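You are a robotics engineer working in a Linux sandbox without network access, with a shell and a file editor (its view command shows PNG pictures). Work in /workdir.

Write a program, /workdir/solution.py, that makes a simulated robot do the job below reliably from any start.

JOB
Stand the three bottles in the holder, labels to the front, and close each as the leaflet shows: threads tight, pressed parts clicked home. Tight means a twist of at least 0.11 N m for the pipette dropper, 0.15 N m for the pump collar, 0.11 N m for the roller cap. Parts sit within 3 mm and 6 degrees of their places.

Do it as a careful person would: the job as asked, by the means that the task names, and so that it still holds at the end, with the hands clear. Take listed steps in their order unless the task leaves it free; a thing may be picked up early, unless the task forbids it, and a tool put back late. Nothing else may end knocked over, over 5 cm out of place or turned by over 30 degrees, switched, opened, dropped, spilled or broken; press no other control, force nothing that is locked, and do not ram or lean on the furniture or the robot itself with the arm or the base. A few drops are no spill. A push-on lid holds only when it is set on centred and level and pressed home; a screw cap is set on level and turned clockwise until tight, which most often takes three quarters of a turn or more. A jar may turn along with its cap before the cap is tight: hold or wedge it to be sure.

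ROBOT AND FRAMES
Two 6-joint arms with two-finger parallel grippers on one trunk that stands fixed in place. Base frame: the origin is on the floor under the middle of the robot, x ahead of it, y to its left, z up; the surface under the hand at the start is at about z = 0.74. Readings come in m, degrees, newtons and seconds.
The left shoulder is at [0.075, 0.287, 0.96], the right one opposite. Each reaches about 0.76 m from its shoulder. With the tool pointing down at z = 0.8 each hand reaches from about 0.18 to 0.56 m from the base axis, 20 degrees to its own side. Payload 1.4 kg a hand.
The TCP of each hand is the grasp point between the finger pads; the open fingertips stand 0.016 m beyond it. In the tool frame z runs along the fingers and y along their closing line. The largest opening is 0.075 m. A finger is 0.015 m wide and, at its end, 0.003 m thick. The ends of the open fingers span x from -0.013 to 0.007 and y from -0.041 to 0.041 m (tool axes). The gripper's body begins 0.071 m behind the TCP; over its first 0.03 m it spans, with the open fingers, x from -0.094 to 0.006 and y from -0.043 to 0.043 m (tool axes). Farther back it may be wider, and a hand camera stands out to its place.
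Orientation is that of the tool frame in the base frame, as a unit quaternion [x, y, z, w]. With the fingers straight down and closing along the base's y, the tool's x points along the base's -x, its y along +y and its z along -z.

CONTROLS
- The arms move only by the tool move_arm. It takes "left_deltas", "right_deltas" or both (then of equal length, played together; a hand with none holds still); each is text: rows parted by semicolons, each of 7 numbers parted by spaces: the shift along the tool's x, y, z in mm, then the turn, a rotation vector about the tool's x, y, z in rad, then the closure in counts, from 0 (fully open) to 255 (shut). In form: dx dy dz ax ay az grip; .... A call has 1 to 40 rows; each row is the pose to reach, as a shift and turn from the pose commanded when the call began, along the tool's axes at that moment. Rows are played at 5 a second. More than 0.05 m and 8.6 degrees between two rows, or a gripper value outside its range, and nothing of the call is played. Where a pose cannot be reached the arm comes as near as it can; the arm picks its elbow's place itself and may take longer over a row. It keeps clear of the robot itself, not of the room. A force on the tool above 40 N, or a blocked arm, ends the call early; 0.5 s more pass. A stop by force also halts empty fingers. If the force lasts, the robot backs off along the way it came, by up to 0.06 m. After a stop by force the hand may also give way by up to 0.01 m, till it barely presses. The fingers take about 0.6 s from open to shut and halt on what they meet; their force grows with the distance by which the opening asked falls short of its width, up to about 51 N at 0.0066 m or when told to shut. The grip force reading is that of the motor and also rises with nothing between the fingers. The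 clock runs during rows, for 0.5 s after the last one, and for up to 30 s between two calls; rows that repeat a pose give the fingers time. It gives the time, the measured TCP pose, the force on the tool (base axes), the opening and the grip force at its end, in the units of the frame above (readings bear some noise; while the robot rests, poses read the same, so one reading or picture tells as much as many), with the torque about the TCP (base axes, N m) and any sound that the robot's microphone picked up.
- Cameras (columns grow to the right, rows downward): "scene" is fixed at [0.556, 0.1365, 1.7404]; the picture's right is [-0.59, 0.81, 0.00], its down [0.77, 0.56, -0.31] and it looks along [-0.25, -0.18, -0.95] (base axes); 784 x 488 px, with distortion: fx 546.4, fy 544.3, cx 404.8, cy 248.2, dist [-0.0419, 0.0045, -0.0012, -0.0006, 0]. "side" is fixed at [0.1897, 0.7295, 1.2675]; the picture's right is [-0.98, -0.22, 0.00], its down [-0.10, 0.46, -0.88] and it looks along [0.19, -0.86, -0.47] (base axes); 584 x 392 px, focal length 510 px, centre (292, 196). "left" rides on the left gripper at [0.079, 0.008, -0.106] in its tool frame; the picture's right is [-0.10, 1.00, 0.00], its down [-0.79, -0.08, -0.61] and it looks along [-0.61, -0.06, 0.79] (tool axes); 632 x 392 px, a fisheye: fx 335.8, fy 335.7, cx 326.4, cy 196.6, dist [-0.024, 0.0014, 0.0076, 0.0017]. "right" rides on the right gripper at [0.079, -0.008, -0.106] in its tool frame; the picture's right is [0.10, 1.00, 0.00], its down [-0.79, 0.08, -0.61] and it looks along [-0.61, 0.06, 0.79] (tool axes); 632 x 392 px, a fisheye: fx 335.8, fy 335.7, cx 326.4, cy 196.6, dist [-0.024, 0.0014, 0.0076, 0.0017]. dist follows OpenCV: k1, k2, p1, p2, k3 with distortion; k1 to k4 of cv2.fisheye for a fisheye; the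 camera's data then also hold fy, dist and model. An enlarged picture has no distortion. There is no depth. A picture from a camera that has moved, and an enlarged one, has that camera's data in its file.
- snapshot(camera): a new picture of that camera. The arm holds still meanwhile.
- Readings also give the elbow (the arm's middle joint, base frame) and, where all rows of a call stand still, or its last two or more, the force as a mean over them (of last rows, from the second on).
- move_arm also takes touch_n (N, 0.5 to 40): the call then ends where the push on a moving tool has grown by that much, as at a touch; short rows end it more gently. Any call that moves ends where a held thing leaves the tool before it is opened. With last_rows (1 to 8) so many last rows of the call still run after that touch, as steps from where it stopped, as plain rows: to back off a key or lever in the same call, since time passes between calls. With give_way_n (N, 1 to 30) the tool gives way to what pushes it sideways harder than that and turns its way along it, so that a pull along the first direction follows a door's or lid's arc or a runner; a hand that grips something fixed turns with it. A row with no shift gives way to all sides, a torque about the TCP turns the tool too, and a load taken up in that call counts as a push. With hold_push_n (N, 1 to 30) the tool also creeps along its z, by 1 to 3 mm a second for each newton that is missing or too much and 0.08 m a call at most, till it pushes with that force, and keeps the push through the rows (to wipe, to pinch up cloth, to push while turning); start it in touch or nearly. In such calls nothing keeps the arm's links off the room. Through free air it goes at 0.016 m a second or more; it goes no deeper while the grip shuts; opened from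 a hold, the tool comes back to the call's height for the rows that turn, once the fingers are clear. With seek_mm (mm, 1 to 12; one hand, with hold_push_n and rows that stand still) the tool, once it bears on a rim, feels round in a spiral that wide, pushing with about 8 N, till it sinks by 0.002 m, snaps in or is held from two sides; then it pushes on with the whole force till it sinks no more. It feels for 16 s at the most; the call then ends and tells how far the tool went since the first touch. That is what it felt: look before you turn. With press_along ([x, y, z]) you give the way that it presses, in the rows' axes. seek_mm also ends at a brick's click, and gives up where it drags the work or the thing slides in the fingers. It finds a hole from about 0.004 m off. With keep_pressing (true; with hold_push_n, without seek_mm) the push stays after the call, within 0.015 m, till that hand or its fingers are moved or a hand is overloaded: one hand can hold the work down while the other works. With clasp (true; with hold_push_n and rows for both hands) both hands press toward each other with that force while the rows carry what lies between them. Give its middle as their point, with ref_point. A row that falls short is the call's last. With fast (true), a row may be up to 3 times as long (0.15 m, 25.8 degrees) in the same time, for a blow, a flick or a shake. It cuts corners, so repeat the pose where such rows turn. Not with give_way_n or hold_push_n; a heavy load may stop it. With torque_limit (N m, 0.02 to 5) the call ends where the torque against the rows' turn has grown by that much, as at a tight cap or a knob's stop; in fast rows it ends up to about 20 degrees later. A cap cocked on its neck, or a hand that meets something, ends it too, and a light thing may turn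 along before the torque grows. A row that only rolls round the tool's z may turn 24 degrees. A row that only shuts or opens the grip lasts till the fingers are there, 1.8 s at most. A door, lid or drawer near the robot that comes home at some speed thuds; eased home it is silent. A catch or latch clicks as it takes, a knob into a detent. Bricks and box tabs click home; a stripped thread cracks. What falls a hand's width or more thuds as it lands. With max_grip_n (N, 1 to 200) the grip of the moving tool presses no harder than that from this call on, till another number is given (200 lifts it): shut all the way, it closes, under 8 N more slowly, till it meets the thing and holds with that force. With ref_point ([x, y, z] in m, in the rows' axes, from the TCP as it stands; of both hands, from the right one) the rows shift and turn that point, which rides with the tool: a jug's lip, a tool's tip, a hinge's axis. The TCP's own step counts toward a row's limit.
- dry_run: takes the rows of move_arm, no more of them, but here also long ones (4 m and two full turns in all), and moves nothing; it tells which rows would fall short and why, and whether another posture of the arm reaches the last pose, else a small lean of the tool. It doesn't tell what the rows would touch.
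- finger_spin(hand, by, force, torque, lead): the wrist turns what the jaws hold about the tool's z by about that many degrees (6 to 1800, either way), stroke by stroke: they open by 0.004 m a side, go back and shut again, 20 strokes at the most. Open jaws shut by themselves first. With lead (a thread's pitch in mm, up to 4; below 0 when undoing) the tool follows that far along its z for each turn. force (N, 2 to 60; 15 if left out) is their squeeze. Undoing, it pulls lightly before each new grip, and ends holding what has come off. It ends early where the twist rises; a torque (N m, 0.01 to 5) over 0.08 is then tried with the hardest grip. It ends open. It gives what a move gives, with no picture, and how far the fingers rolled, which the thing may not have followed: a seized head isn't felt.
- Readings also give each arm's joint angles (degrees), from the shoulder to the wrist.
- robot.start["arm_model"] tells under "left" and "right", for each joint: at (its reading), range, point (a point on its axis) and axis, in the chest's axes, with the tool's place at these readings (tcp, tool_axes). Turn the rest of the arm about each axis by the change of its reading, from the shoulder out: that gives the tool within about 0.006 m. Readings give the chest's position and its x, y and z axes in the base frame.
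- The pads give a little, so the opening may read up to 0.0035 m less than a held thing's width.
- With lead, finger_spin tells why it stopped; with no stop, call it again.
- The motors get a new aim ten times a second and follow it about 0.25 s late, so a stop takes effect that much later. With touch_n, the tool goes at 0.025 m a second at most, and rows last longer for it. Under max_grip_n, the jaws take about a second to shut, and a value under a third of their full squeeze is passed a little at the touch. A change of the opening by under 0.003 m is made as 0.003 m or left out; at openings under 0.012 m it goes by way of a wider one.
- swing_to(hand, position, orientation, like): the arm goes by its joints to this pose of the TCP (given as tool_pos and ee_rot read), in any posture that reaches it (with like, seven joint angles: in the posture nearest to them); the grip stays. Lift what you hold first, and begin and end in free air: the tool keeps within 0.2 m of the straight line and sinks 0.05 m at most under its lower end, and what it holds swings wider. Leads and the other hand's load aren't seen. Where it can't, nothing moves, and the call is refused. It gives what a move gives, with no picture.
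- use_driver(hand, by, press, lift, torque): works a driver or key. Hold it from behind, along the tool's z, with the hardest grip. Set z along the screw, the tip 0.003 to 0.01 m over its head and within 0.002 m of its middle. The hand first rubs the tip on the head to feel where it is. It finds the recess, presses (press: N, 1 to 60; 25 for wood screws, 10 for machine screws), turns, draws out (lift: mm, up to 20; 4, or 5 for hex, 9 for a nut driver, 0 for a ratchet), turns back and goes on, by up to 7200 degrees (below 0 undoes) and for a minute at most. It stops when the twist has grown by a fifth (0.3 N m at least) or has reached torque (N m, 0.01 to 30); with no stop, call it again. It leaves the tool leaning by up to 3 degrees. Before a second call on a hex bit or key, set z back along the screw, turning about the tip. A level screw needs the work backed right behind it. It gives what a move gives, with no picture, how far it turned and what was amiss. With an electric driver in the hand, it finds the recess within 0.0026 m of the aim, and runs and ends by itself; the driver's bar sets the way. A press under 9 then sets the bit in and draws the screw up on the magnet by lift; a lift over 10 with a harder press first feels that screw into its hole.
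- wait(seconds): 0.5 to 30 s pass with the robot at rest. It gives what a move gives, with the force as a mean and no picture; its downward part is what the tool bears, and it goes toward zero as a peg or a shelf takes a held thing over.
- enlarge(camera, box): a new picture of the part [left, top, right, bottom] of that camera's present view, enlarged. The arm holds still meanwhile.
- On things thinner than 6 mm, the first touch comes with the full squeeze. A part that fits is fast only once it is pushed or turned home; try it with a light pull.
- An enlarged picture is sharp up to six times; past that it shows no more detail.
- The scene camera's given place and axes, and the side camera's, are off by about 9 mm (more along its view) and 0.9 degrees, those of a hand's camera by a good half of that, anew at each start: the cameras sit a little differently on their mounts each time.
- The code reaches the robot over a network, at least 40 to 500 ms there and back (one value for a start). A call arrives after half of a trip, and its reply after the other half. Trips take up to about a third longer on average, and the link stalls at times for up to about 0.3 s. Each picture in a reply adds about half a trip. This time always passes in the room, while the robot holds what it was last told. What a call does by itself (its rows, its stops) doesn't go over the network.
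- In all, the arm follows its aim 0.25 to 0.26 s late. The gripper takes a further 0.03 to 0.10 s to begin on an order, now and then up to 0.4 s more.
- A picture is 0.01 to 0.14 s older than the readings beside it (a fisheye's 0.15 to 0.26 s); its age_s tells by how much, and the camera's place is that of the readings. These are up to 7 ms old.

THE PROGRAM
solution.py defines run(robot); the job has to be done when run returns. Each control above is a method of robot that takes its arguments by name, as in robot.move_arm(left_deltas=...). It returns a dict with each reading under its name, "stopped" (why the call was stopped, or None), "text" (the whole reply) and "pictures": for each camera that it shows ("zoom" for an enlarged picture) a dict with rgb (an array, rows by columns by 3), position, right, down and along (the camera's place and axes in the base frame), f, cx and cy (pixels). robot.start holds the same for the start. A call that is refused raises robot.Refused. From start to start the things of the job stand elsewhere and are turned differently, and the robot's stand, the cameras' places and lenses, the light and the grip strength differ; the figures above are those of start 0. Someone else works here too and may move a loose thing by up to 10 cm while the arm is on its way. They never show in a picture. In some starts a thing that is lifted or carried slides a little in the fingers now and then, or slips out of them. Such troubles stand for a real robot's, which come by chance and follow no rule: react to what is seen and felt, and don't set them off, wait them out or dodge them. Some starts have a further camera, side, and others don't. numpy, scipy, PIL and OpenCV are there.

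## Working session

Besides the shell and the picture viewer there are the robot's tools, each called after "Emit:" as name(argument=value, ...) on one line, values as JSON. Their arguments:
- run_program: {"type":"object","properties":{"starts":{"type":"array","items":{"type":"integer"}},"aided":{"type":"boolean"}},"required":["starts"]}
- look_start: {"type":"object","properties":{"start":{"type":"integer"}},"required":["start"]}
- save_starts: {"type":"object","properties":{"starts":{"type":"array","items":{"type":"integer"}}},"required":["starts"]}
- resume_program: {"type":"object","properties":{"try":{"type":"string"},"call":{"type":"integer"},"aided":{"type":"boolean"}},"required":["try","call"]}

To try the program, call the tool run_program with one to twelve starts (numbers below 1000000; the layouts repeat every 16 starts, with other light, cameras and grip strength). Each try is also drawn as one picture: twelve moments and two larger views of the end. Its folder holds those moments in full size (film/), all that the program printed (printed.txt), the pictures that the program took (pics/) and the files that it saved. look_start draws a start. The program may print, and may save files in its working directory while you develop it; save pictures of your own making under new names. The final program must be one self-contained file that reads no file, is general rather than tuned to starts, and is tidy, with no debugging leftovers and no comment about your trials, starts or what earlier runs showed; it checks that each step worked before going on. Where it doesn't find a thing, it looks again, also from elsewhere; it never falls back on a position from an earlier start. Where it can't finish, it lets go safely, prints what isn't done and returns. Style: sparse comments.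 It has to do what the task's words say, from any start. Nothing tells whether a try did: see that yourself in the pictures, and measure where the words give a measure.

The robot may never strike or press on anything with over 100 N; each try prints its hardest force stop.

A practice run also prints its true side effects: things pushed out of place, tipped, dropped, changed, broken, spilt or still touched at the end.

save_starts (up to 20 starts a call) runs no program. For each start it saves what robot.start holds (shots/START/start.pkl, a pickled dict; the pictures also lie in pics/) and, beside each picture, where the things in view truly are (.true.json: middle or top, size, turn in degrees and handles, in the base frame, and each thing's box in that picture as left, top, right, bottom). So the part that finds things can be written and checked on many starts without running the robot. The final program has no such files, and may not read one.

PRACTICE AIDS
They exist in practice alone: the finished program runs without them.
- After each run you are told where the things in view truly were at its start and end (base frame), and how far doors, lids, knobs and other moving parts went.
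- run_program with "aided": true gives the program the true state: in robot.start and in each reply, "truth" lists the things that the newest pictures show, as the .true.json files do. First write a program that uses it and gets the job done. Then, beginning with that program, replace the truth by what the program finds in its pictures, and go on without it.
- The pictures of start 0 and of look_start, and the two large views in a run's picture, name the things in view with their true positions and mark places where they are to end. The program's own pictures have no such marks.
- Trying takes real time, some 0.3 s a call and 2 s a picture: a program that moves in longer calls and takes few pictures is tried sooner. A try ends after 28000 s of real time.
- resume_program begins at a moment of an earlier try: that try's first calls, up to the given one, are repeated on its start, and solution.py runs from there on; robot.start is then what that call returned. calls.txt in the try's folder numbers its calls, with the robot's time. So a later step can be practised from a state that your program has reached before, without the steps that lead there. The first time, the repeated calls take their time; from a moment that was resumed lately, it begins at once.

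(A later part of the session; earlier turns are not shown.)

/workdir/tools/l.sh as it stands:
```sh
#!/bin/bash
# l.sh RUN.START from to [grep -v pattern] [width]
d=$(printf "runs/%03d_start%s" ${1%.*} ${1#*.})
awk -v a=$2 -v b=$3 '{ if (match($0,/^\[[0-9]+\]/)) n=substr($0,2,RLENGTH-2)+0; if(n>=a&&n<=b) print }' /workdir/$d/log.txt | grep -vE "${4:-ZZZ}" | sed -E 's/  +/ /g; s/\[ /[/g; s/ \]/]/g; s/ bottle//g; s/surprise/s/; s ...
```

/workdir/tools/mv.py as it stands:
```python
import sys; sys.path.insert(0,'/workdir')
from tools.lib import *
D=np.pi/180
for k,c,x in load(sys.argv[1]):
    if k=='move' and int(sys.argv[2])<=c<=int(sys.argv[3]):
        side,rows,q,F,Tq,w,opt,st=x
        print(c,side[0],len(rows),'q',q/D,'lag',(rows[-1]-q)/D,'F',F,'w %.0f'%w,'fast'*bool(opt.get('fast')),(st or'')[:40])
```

```bash
cd /workdir; for d in runs/025_*; do echo $d $(grep -c "STILL MOV" $d/log.txt); grep -hE "TRIAL|TROUBLE|FAILED" $d/log.txt | sed -E 's/  +/ /g; s/\[ /[/g; s/ \]/]/g; s/([0-9]\.[0-9])[0-9]+/\1/g; s/TRIAL //; s/False//' ; done
```

```text
runs/025_start1 1
[86] ball lean 22 r 3.5 P 4 S 4 off 2.6 true [-0.2 -0.2 -0.2 -0.2] read [-0.5 -1.1 -0.7 -0.6] 
[100] ball lean 22 r 2.5 P 2 S 4 off 2.3 true [-0.2 -0.2 -0.2 -0.2] read [-0.7 -0.7 -0.5 -0.6] 
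[112] ball lean 22 r 1.5 P 4 S 4 off 2.8 true [-0.2 -0.2 -0.2 -0.2] read [-0.6 -1.3 -0.8 -0.7] 
[120] ball lean 22 r 1.5 P 4 S 4 off 1.0 true [-1.2 -7.2] read [-0.8 -7.0] 
[130] ball lean 22 r 1.5 P 2 S 4 off 2.1 true [-0.2 -6.2] read [-0.4 -5.8] 
[142] ball lean 22 r 1.5 P 4 S 4 off 0.6 true [-1.2 -7.2] read [-1.1 -7.] 
[156] ball lean 22 r 2.5 P 2 S 4 off 2.4 true [-0.2 -0.2 -0.2 -0.2] read [-0.2 -0.3 -0.4 -0.5] 
[178] TROUBLE the right arm was stopped: stopped in row 5 (right hand): the arm was blocked (hand on something outside); the commanded pose is now the measured one
[197] TROUBLE the green bottle can't go to its seat the way it is held
[313] button lean 8 r 3.5 P 2 S 4 off 3.1 true [-0.2 -0.2 -0.2 -0.2] read [-0.2 -0.3 -0.4 -0.1] 
[325] button lean 8 r 1.5 P 4 S 6 off 3.0 true [-0.2 -0.2 -0.2 -0.2] read [-0.1 -0.6 -0.1 -0.2] 
[335] button lean 8 r 1.5 P 4 S 6 off 2.3 true [-1.2 -5.2] read [-0.8 -5.4] 
[347] button lean 8 r 2.5 P 2 S 4 off 4.7 true [-0.2 -0.2 -0.2 -0.2] read [-0.1 -0.1 -0.1 -0.1] 
[357] button lean 8 r 1.5 P 4 S 6 off 0.6 true [-2.2 -5.2] read [-2.2 -5.7] 
[369] button lean 8 r 3.5 P 2 S 4 off 2.9 true [-0.2 -0.2 -0.2 -0.2] read [-0.2 -0.3 -0.3 -0.3] 
[379] button lean 8 r 1.5 P 4 S 6 off 0.8 true [-2.2 -5.2] read [-2.2 -5.5] 
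[473] wiper lean 22 r 1.5 P 2 S 6 off 0.8 true [-1.2 -7.2] read [-0.3 -6.1] 
[485] wiper lean 22 r 3.5 P 4 S 4 off 2.8 true [-0.2 -0.2 -0.2 -0.2] read [0.2 -0.4 -0.3 -0.1] 
[501] wiper lean 22 r 2.5 P 2 S 6 off 2.5 true [-0.2 -0.2 -0.2 -0.2] read [-0. -0.2 -0.0 0.0] 
[515] wiper lean 22 r 3.5 P 2 S 4 off 3.3 true [-0.2 -0.2 -0.2 -0.2] read [-0.1 -0.4 -0.4 -0.3] 
[527] wiper lean 22 r 2.5 P 2 S 6 off 2.5 true [-0.2 -0.2 -0.2 -0.2] read [-0.2 -0.5 -0.3 -0.3] 
[539] wiper lean 22 r 2.5 P 2 S 4 off 3.6 true [-0.2 -0.2 -0.2 -0.2] read [-0.3 -0.5 -0.3 -0.3] 
[553] wiper lean 22 r 2.5 P 4 S 4 off 2.9 true [-0.2 -0.2 -0.2 -0.2] read [-0.3 -1.0 -0.5 -0.5] 
runs/025_start10 1
[100] ball lean 22 r 3.5 P 4 S 6 off 3.1 true [-0.2 -0.2 -0.2 -0.2] read [-0.1 -0.6 -0.2 -0.3] 
[116] ball lean 22 r 3.5 P 4 S 6 off 3.7 true [-0.2 -0.2 -0.2 -0.2] read [-0.6 -0.9 -0.7 -0.3] 
[130] ball lean 22 r 2.5 P 2 S 6 off 2.9 true [-0.2 -0.2 -0.2 -0.2] read [-0.3 -0.5 -0.4 -0.1] 
[146] ball lean 22 r 3.5 P 2 S 6 off 3.0 true [-0.2 -0.2 -0.2 -0.2] read [-0.0 -0.1 0.0 -0.1] 
[160] ball lean 22 r 3.5 P 4 S 6 off 2.8 true [-0.2 -0.2 -0.2 -0.2] read [-0.2 -0.8 -0.2 -0.3] 
[174] ball lean 22 r 3.5 P 2 S 4 off 3.9 true [-0.2 -0.2 -0.2 -0.2] read [-0.1 -0.2 -0.2 -0.1] 
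[186] ball lean 22 r 2.5 P 4 S 4 off 1.9 true [-1.2 -7.2] read [-1.7 -7.6] 
[280] TROUBLE the fingers don't get round the pump
[334] button lean 8 r 3.5 P 4 S 4 off 2.4 true [-0.2 -0.2 -0.2 -0.2] read [0.2 -0.4 -0.2 -0.2] 
[342] button lean 8 r 1.5 P 2 S 6 off 0.9 true [-2.2 -5.2] read [-1.0 -4.5] 
[358] button lean 8 r 1.5 P 4 S 6 off 2.1 true [-0.2 -0.2 -0.2 -0.2] read [0.8 -0.1 -0.4 -0.2] 
[370] button lean 8 r 2.5 P 2 S 6 off 2.2 true [-1.2 -5.2] read [-1.2 -4.6] 
[382] button lean 8 r 1.5 P 4 S 6 off 1.4 true [-1.2 -5.2] read [-0.6 -4.7] 
[398] button lean 8 r 2.5 P 2 S 6 off 4.0 true [-0.2 -0.2 -0.2 -0.2] read [0.4 0.1 -0.3 -0.0] 
[410] button lean 8 r 1.5 P 4 S 4 off 1.6 true [-1.2 -5.2] read [-0.1 -5.3] 
[447] TROUBLE the button doesn't go in
[519] wiper lean 22 r 1.5 P 2 S 6 off 1.4 true [-0.2 -0.2 -0.2 -0.2] read [0.2 -0.1 -0.3 -0.4] 
[533] wiper lean 22 r 2.5 P 4 S 6 off 2.1 true [-0.2 -0.2 -0.2 -0.2] read [-0.2 -0.9 -0.5 -0.4] 
[547] wiper lean 22 r 3.5 P 4 S 6 off 3.9 true [-0.2 -0.2 -0.2 -0.2] read [0.0 -0.5 -0.3 -0.1] 
[561] wiper lean 22 r 2.5 P 2 S 4 off 2.2 true [-0.2 -0.2 -0.2 -0.2] read [0.0 -0.1 -0.3 -0.3] 
[575] wiper lean 22 r 3.5 P 2 S 4 off 2.9 true [-0.2 -0.2 -0.2 -0.2] read [-0.4 -0.3 -0.3 -0.3] 
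[583] wiper lean 22 r 1.5 P 2 S 6 off 0.7 true [-4.2] read [-1.9] 
[597] wiper lean 22 r 3.5 P 2 S 6 off 4.3 true [-0.2 -0.2 -0.2 -0.2] read [-0. -0.1 -0.1 -0.1] 
runs/025_start11 0
[118] ball lean 28 r 3.5 P 4 S 6 off 3.3 true [-0.2 -0.2 -0.2 -0.2] read [0.0 -1.0 -0.5 -0.3] 
[136] ball lean 28 r 1.5 P 2 S 4 off 1.6 true [-0.2 -0.2 -0.2 -0.2] read [-0.1 -0.5 -0.3 -0.2] 
[146] ball lean 28 r 1.5 P 2 S 4 off 0.4 true [-1.2 -6.2] read [0.2 -4.8] 
[162] ball lean 28 r 1.5 P 4 S 6 off 1.3 true [-0.2 -0.2 -0.2 -0.2] read [0.0 -1.2 -0.5 -0.3] 
[176] ball lean 28 r 1.5 P 4 S 4 off 1.5 true [-0.2 -0.2 -0.2 -0.2] read [-0.2 -1.2 -0.7 -0.3] 
[188] ball lean 28 r 2.5 P 2 S 4 off 1.6 true [-2.2 -7.2] read [-1.9 -7.2] 
[204] ball lean 28 r 2.5 P 4 S 6 off 3.4 true [-0.2 -0.2 -0.2 -0.2] read [-0.1 -1.2 -0.6 -0.5] 
[223] TROUBLE the right arm was stopped: stopped in row 5 (right hand): the arm was blocked (hand on something outside); the commanded pose is now the measured one
[340] button lean 28 r 2.5 P 4 S 6 off 3.7 true [-0.2 -0.2 -0.2 -0.2] read [0.3 -0.5 0.0 0.2] 
[348] button lean 28 r 1.5 P 2 S 6 off 1.0 true [-4.2] read [-1.7] 
[356] button lean 28 r 1.5 P 2 S 6 off 1.8 true [-1.2 -5.2] read [-0.0 -4.5] 
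[368] button lean 28 r 1.5 P 4 S 6 off 1.5 true [-1.2 -5.2] read [-0.9 -5.7] 
[384] button lean 28 r 3.5 P 4 S 6 off 3.9 true [-0.2 -0.2 -0.2 -0.2] read [-0.2 -1.2 -0.6 -0.5] 
[396] button lean 28 r 3.5 P 4 S 6 off 3.9 true [-0.2 -0.2 -0.2 -0.2] read [0.2 -0.9 0.0 -0.1] 
[412] button lean 28 r 2.5 P 4 S 6 off 3.3 true [-0.2 -0.2 -0.2 -0.2] read [0.3 -0.5 -0.3 -0.0] 
[547] TROUBLE the brown bottle doesn't go in
[623] wiper lean 28 r 3.5 P 2 S 4 off 3.7 true [-0.2 -0.2 -0.2 -0.2] read [-0.0 -0.6 -0.3 -0.3] 
[637] wiper lean 28 r 1.5 P 4 S 4 off 2.6 true [-0.2 -0.2 -0.2 -0.2] read [-0.4 -1.2 -0.8 -0.4] 
[650] wiper lean 28 r 1.5 P 2 S 4 off 2.1 true [-0.2 -0.2 -0.2 -0.2] read [-0.2 -0.6 -0.3 -0.5] 
[664] wiper lean 28 r 2.5 P 4 S 4 off 2.6 true [-0.2 -0.2 -0.2 -0.2] read [-0.4 -1.3 -0.8 -0.7] 
[676] wiper lean 28 r 1.5 P 2 S 6 off 2.8 true [-0.2 -0.2 -7.2] read [-0.4 -0.7 -6.7] 
[692] wiper lean 28 r 1.5 P 4 S 4 off 0.8 true [-0.2 -0.2 -0.2 -0.2] read [-0.4 -1.5 -0.7 -0.7] 
[706] wiper lean 28 r 3.5 P 4 S 4 off 4.4 true [-0.2 -0.2 -0.2 -0.2] read [-0.1 -1.2 -0.7 -0.2] 
[755] TROUBLE the right arm was stopped: stopped in row 5 (right hand): the arm was blocked; the commanded pose is now the measured one
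runs/025_start2 0
[74] TROUBLE the blue bottle sticks on its way in
[113] ball lean 22 r 2.5 P 4 S 6 off 5.0 true [-0.2 -0.2 -0.2 -0.2] read [0.1 -0.2 -0.0 -0.0] 
[127] ball lean 22 r 2.5 P 4 S 4 off 2.1 true [-0.2 -0.2 -0.2 -0.2] read [0.0 -0.1 -0.1 -0.0] 
[141] ball lean 22 r 3.5 P 4 S 4 off 3.2 true [-0.2 -0.2 -0.2 -0.2] read [-0.4 -0.4 -0.5 -0.3] 
[157] ball lean 22 r 3.5 P 2 S 6 off 3.1 true [-0.2 -0.2 -0.2 -0.2] read [0.6 0.5 0.6 0.5] 
[167] ball lean 22 r 1.5 P 2 S 6 off 2.3 true [-1.2 -7.2] read [-1.3 -6.9] 
[173] ball lean 22 r 1.5 P 2 S 4 off 0.2 true [-6.2] read [-6.0] 
[179] ball lean 22 r 2.5 P 2 S 4 off 0.9 true [-6.2] read [-6.0] 
[296] button lean 8 r 1.5 P 4 S 6 off 4.2 true [-0.2 -0.2 -0.2 -0.2] read [-0.5 -0.5 -0.1 -0.3] 
[310] button lean 8 r 2.5 P 2 S 6 off 2.6 true [-0.2 -0.2 -0.2 -0.2] read [-0.4 -0.3 -0.1 -0.5] 
[322] button lean 8 r 2.5 P 4 S 6 off 2.8 true [-0.2 -0.2 -0.2 -0.2] read [-0.9 -0.7 -0.8 -0.6] 
[336] button lean 8 r 1.5 P 2 S 4 off 3.4 true [-0.2 -0.2 -0.2 -0.2] read [-0.1 0.1 -0.6 -0.6] 
[348] button lean 8 r 3.5 P 2 S 4 off 5.6 true [-0.2 -0.2 -0.2 -0.2] read [-0.4 -0.2 -0.6 -0.5] 
[356] button lean 8 r 2.5 P 2 S 6 off 0.5 true [-3.2] read [-1.9] 
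[368] button lean 8 r 2.5 P 4 S 4 off 4.1 true [-0.2 -0.2 -0.2 -1.2] read [-0.4 -0.7 -0.2 -0.5] 
[448] wiper lean 22 r 2.5 P 2 S 6 off 1.9 true [-0.2 -0.2 -0.2 -0.2] read [-0.3 -0.5 -0.4 -0.5] 
[460] wiper lean 22 r 2.5 P 4 S 6 off 3.9 true [-0.2 -0.2 -0.2 -0.2] read [-0.4 -0.8 -0.5 -0.4] 
[476] wiper lean 22 r 1.5 P 4 S 6 off 1.4 true [-0.2 -0.2 -0.2 -0.2] read [-0.3 -0.6 -0.6 -0.5] 
[490] wiper lean 22 r 2.5 P 4 S 6 off 1.7 true [-0.2 -0.2 -0.2 -0.2] read [-0.7 -1.1 -0.9 -1.] 
[496] wiper lean 22 r 1.5 P 2 S 6 off 0.6 true [-6.2] read [-5.5] 
[510] wiper lean 22 r 2.5 P 2 S 4 off 3.2 true [-0.2 -0.2 -0.2 -0.2] read [-0.4 -0.7 -0.7 -0.6] 
[524] wiper lean 22 r 3.5 P 4 S 4 off 4.0 true [-0.2 -0.2 -0.2 -0.2] read [-0.1 -0.5 -0.3 -0.2] 
runs/025_start35 1
[79] ball lean 22 r 1.5 P 4 S 6 off 2.2 true [-0.2 -8.2] read [-0.8 -7.9] True
[164] button lean 15 r 1.5 P 4 S 4 off 2.0 true [-1.2 -5.2] read [-0.3 -5.0] 
[174] button lean 15 r 1.5 P 4 S 6 off 1.0 true [-1.2 -5.2] read [-0.6 -5.4] 
[190] button lean 15 r 1.5 P 2 S 4 off 2.3 true [-0.2 -0.2 -0.2 -0.2] read [-0.8 -0.8 -0.5 -0.7] 
[204] button lean 15 r 3.5 P 2 S 4 off 3.6 true [-0.2 -0.2 -0.2 -0.2] read [-0.8 -0.9 -0.5 -0.6] 
[220] button lean 15 r 3.5 P 4 S 6 off 3.6 true [-0.2 -0.2 -0.2 -0.2] read [-0.8 -1.2 -0.8 -0.9] 
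[234] button lean 15 r 2.5 P 4 S 4 off 2.6 true [-0.2 -0.2 -0.2 -0.2] read [-0.9 -1.3 -1.1 -1.0] 
[250] button lean 15 r 3.5 P 4 S 4 off 4.1 true [-0.2 -0.2 -0.2 -0.2] read [-1.0 -1.3 -0.9 -0.9] 
[343] wiper lean 22 r 2.5 P 2 S 6 off 2.0 true [-0.2 -0.2 -0.2 -0.2] read [2.1 0.1 -0.6 -0.6] 
[359] wiper lean 22 r 3.5 P 4 S 6 off 3.0 true [1.8 -0.2 -0.2 -0.2] read [1.1 -2.8 -3.1 -2.3] 
[361] TROUBLE the wiper can't go to its seat the way it is held
runs/025_start9 0
[98] ball lean 22 r 2.5 P 4 S 4 off 1.9 true [-0.2 -0.2 -0.2 -0.2] read [-0.1 -0.5 -0.4 -0.4] 
[110] ball lean 22 r 2.5 P 2 S 4 off 5.0 true [-0.2 -0.2 -0.2 -0.2] read [-0.2 -0.4 -0.5 -0.3] 
[124] ball lean 22 r 3.5 P 4 S 6 off 3.8 true [-0.2 -0.2 -0.2 -0.2] read [0.4 -0.1 0.0 -0.3] 
[138] ball lean 22 r 1.5 P 4 S 6 off 2.3 true [-0.2 -0.2 -0.2 -0.2] read [-0.1 -0.5 0.3 0.4] 
[152] ball lean 22 r 3.5 P 4 S 4 off 3.7 true [-0.2 -0.2 -0.2 -0.2] read [-0.0 -0.5 0.2 0.3] 
[160] ball lean 22 r 1.5 P 2 S 6 off 0.9 true [-5.2] read [-1.8] 
[174] ball lean 22 r 3.5 P 2 S 4 off 3.8 true [-0.2 -0.2 -0.2 -0.2] read [0.3 0.2 0.1 0.1] 
[310] button lean 8 r 1.5 P 4 S 4 off 1.7 true [-1.2 -5.2] read [-0.4 -4.6] 
[326] button lean 8 r 1.5 P 2 S 4 off 2.0 true [-0.2 -0.2 -0.2 -0.2] read [1.1 0.2 0.1 0.2] 
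[340] button lean 8 r 1.5 P 2 S 6 off 1.7 true [-1.2 -1.2 -1.2 -1.2] read [0.7 0.3 0.6 0.7] 
[354] button lean 8 r 1.5 P 2 S 4 off 1.9 true [-1.2 -1.2 -1.2 -1.2] read [0.9 0.7 1.3 0.9] 
[370] button lean 8 r 1.5 P 2 S 6 off 3.3 true [-1.2 -1.2 -1.2 -1.2] read [0.9 0.9 0.5 0.6] 
[384] button lean 8 r 3.5 P 2 S 6 off 4.1 true [-1.2 -1.2 -1.2 -1.2] read [1.1 1.0 0.8 0.8] 
[398] button lean 8 r 3.5 P 4 S 6 off 4.4 true [-1.2 -1.2 -1.2 -1.2] read [0.9 0.3 0.6 0.7] 
[445] TROUBLE the button doesn't go in
[527] wiper lean 22 r 2.5 P 4 S 4 off 4.3 true [-0.2 -0.2 -0.2 -0.2] read [0.0 -0.3 -0.7 -0.5] 
[535] wiper lean 22 r 1.5 P 4 S 6 off 0.3 true [-4.2] read [-1.2] 
[549] wiper lean 22 r 2.5 P 4 S 4 off 2.7 true [-0.2 -0.2 -0.2 -0.2] read [-0.4 -0.8 -0.6 -0.6] 
[563] wiper lean 22 r 3.5 P 4 S 4 off 2.4 true [-0.2 -0.2 -0.2 -0.2] read [-0.5 -1.0 -0.6 -0.5] 
[577] wiper lean 22 r 2.5 P 4 S 6 off 1.6 true [-0.2 -0.2 -0.2 -0.2] read [-0.5 -0.8 -0.6 -0.4] 
[593] wiper lean 22 r 1.5 P 2 S 4 off 2.3 true [-0.2 -0.2 -0.2 -0.2] read [-0.4 -0.6 -0.5 -0.4] 
[609] wiper lean 22 r 3.5 P 4 S 4 off 3.8 true [-0.2 -0.2 -0.2 -0.2] read [-0.4 -0.9 -0.5 -0.4] 
```

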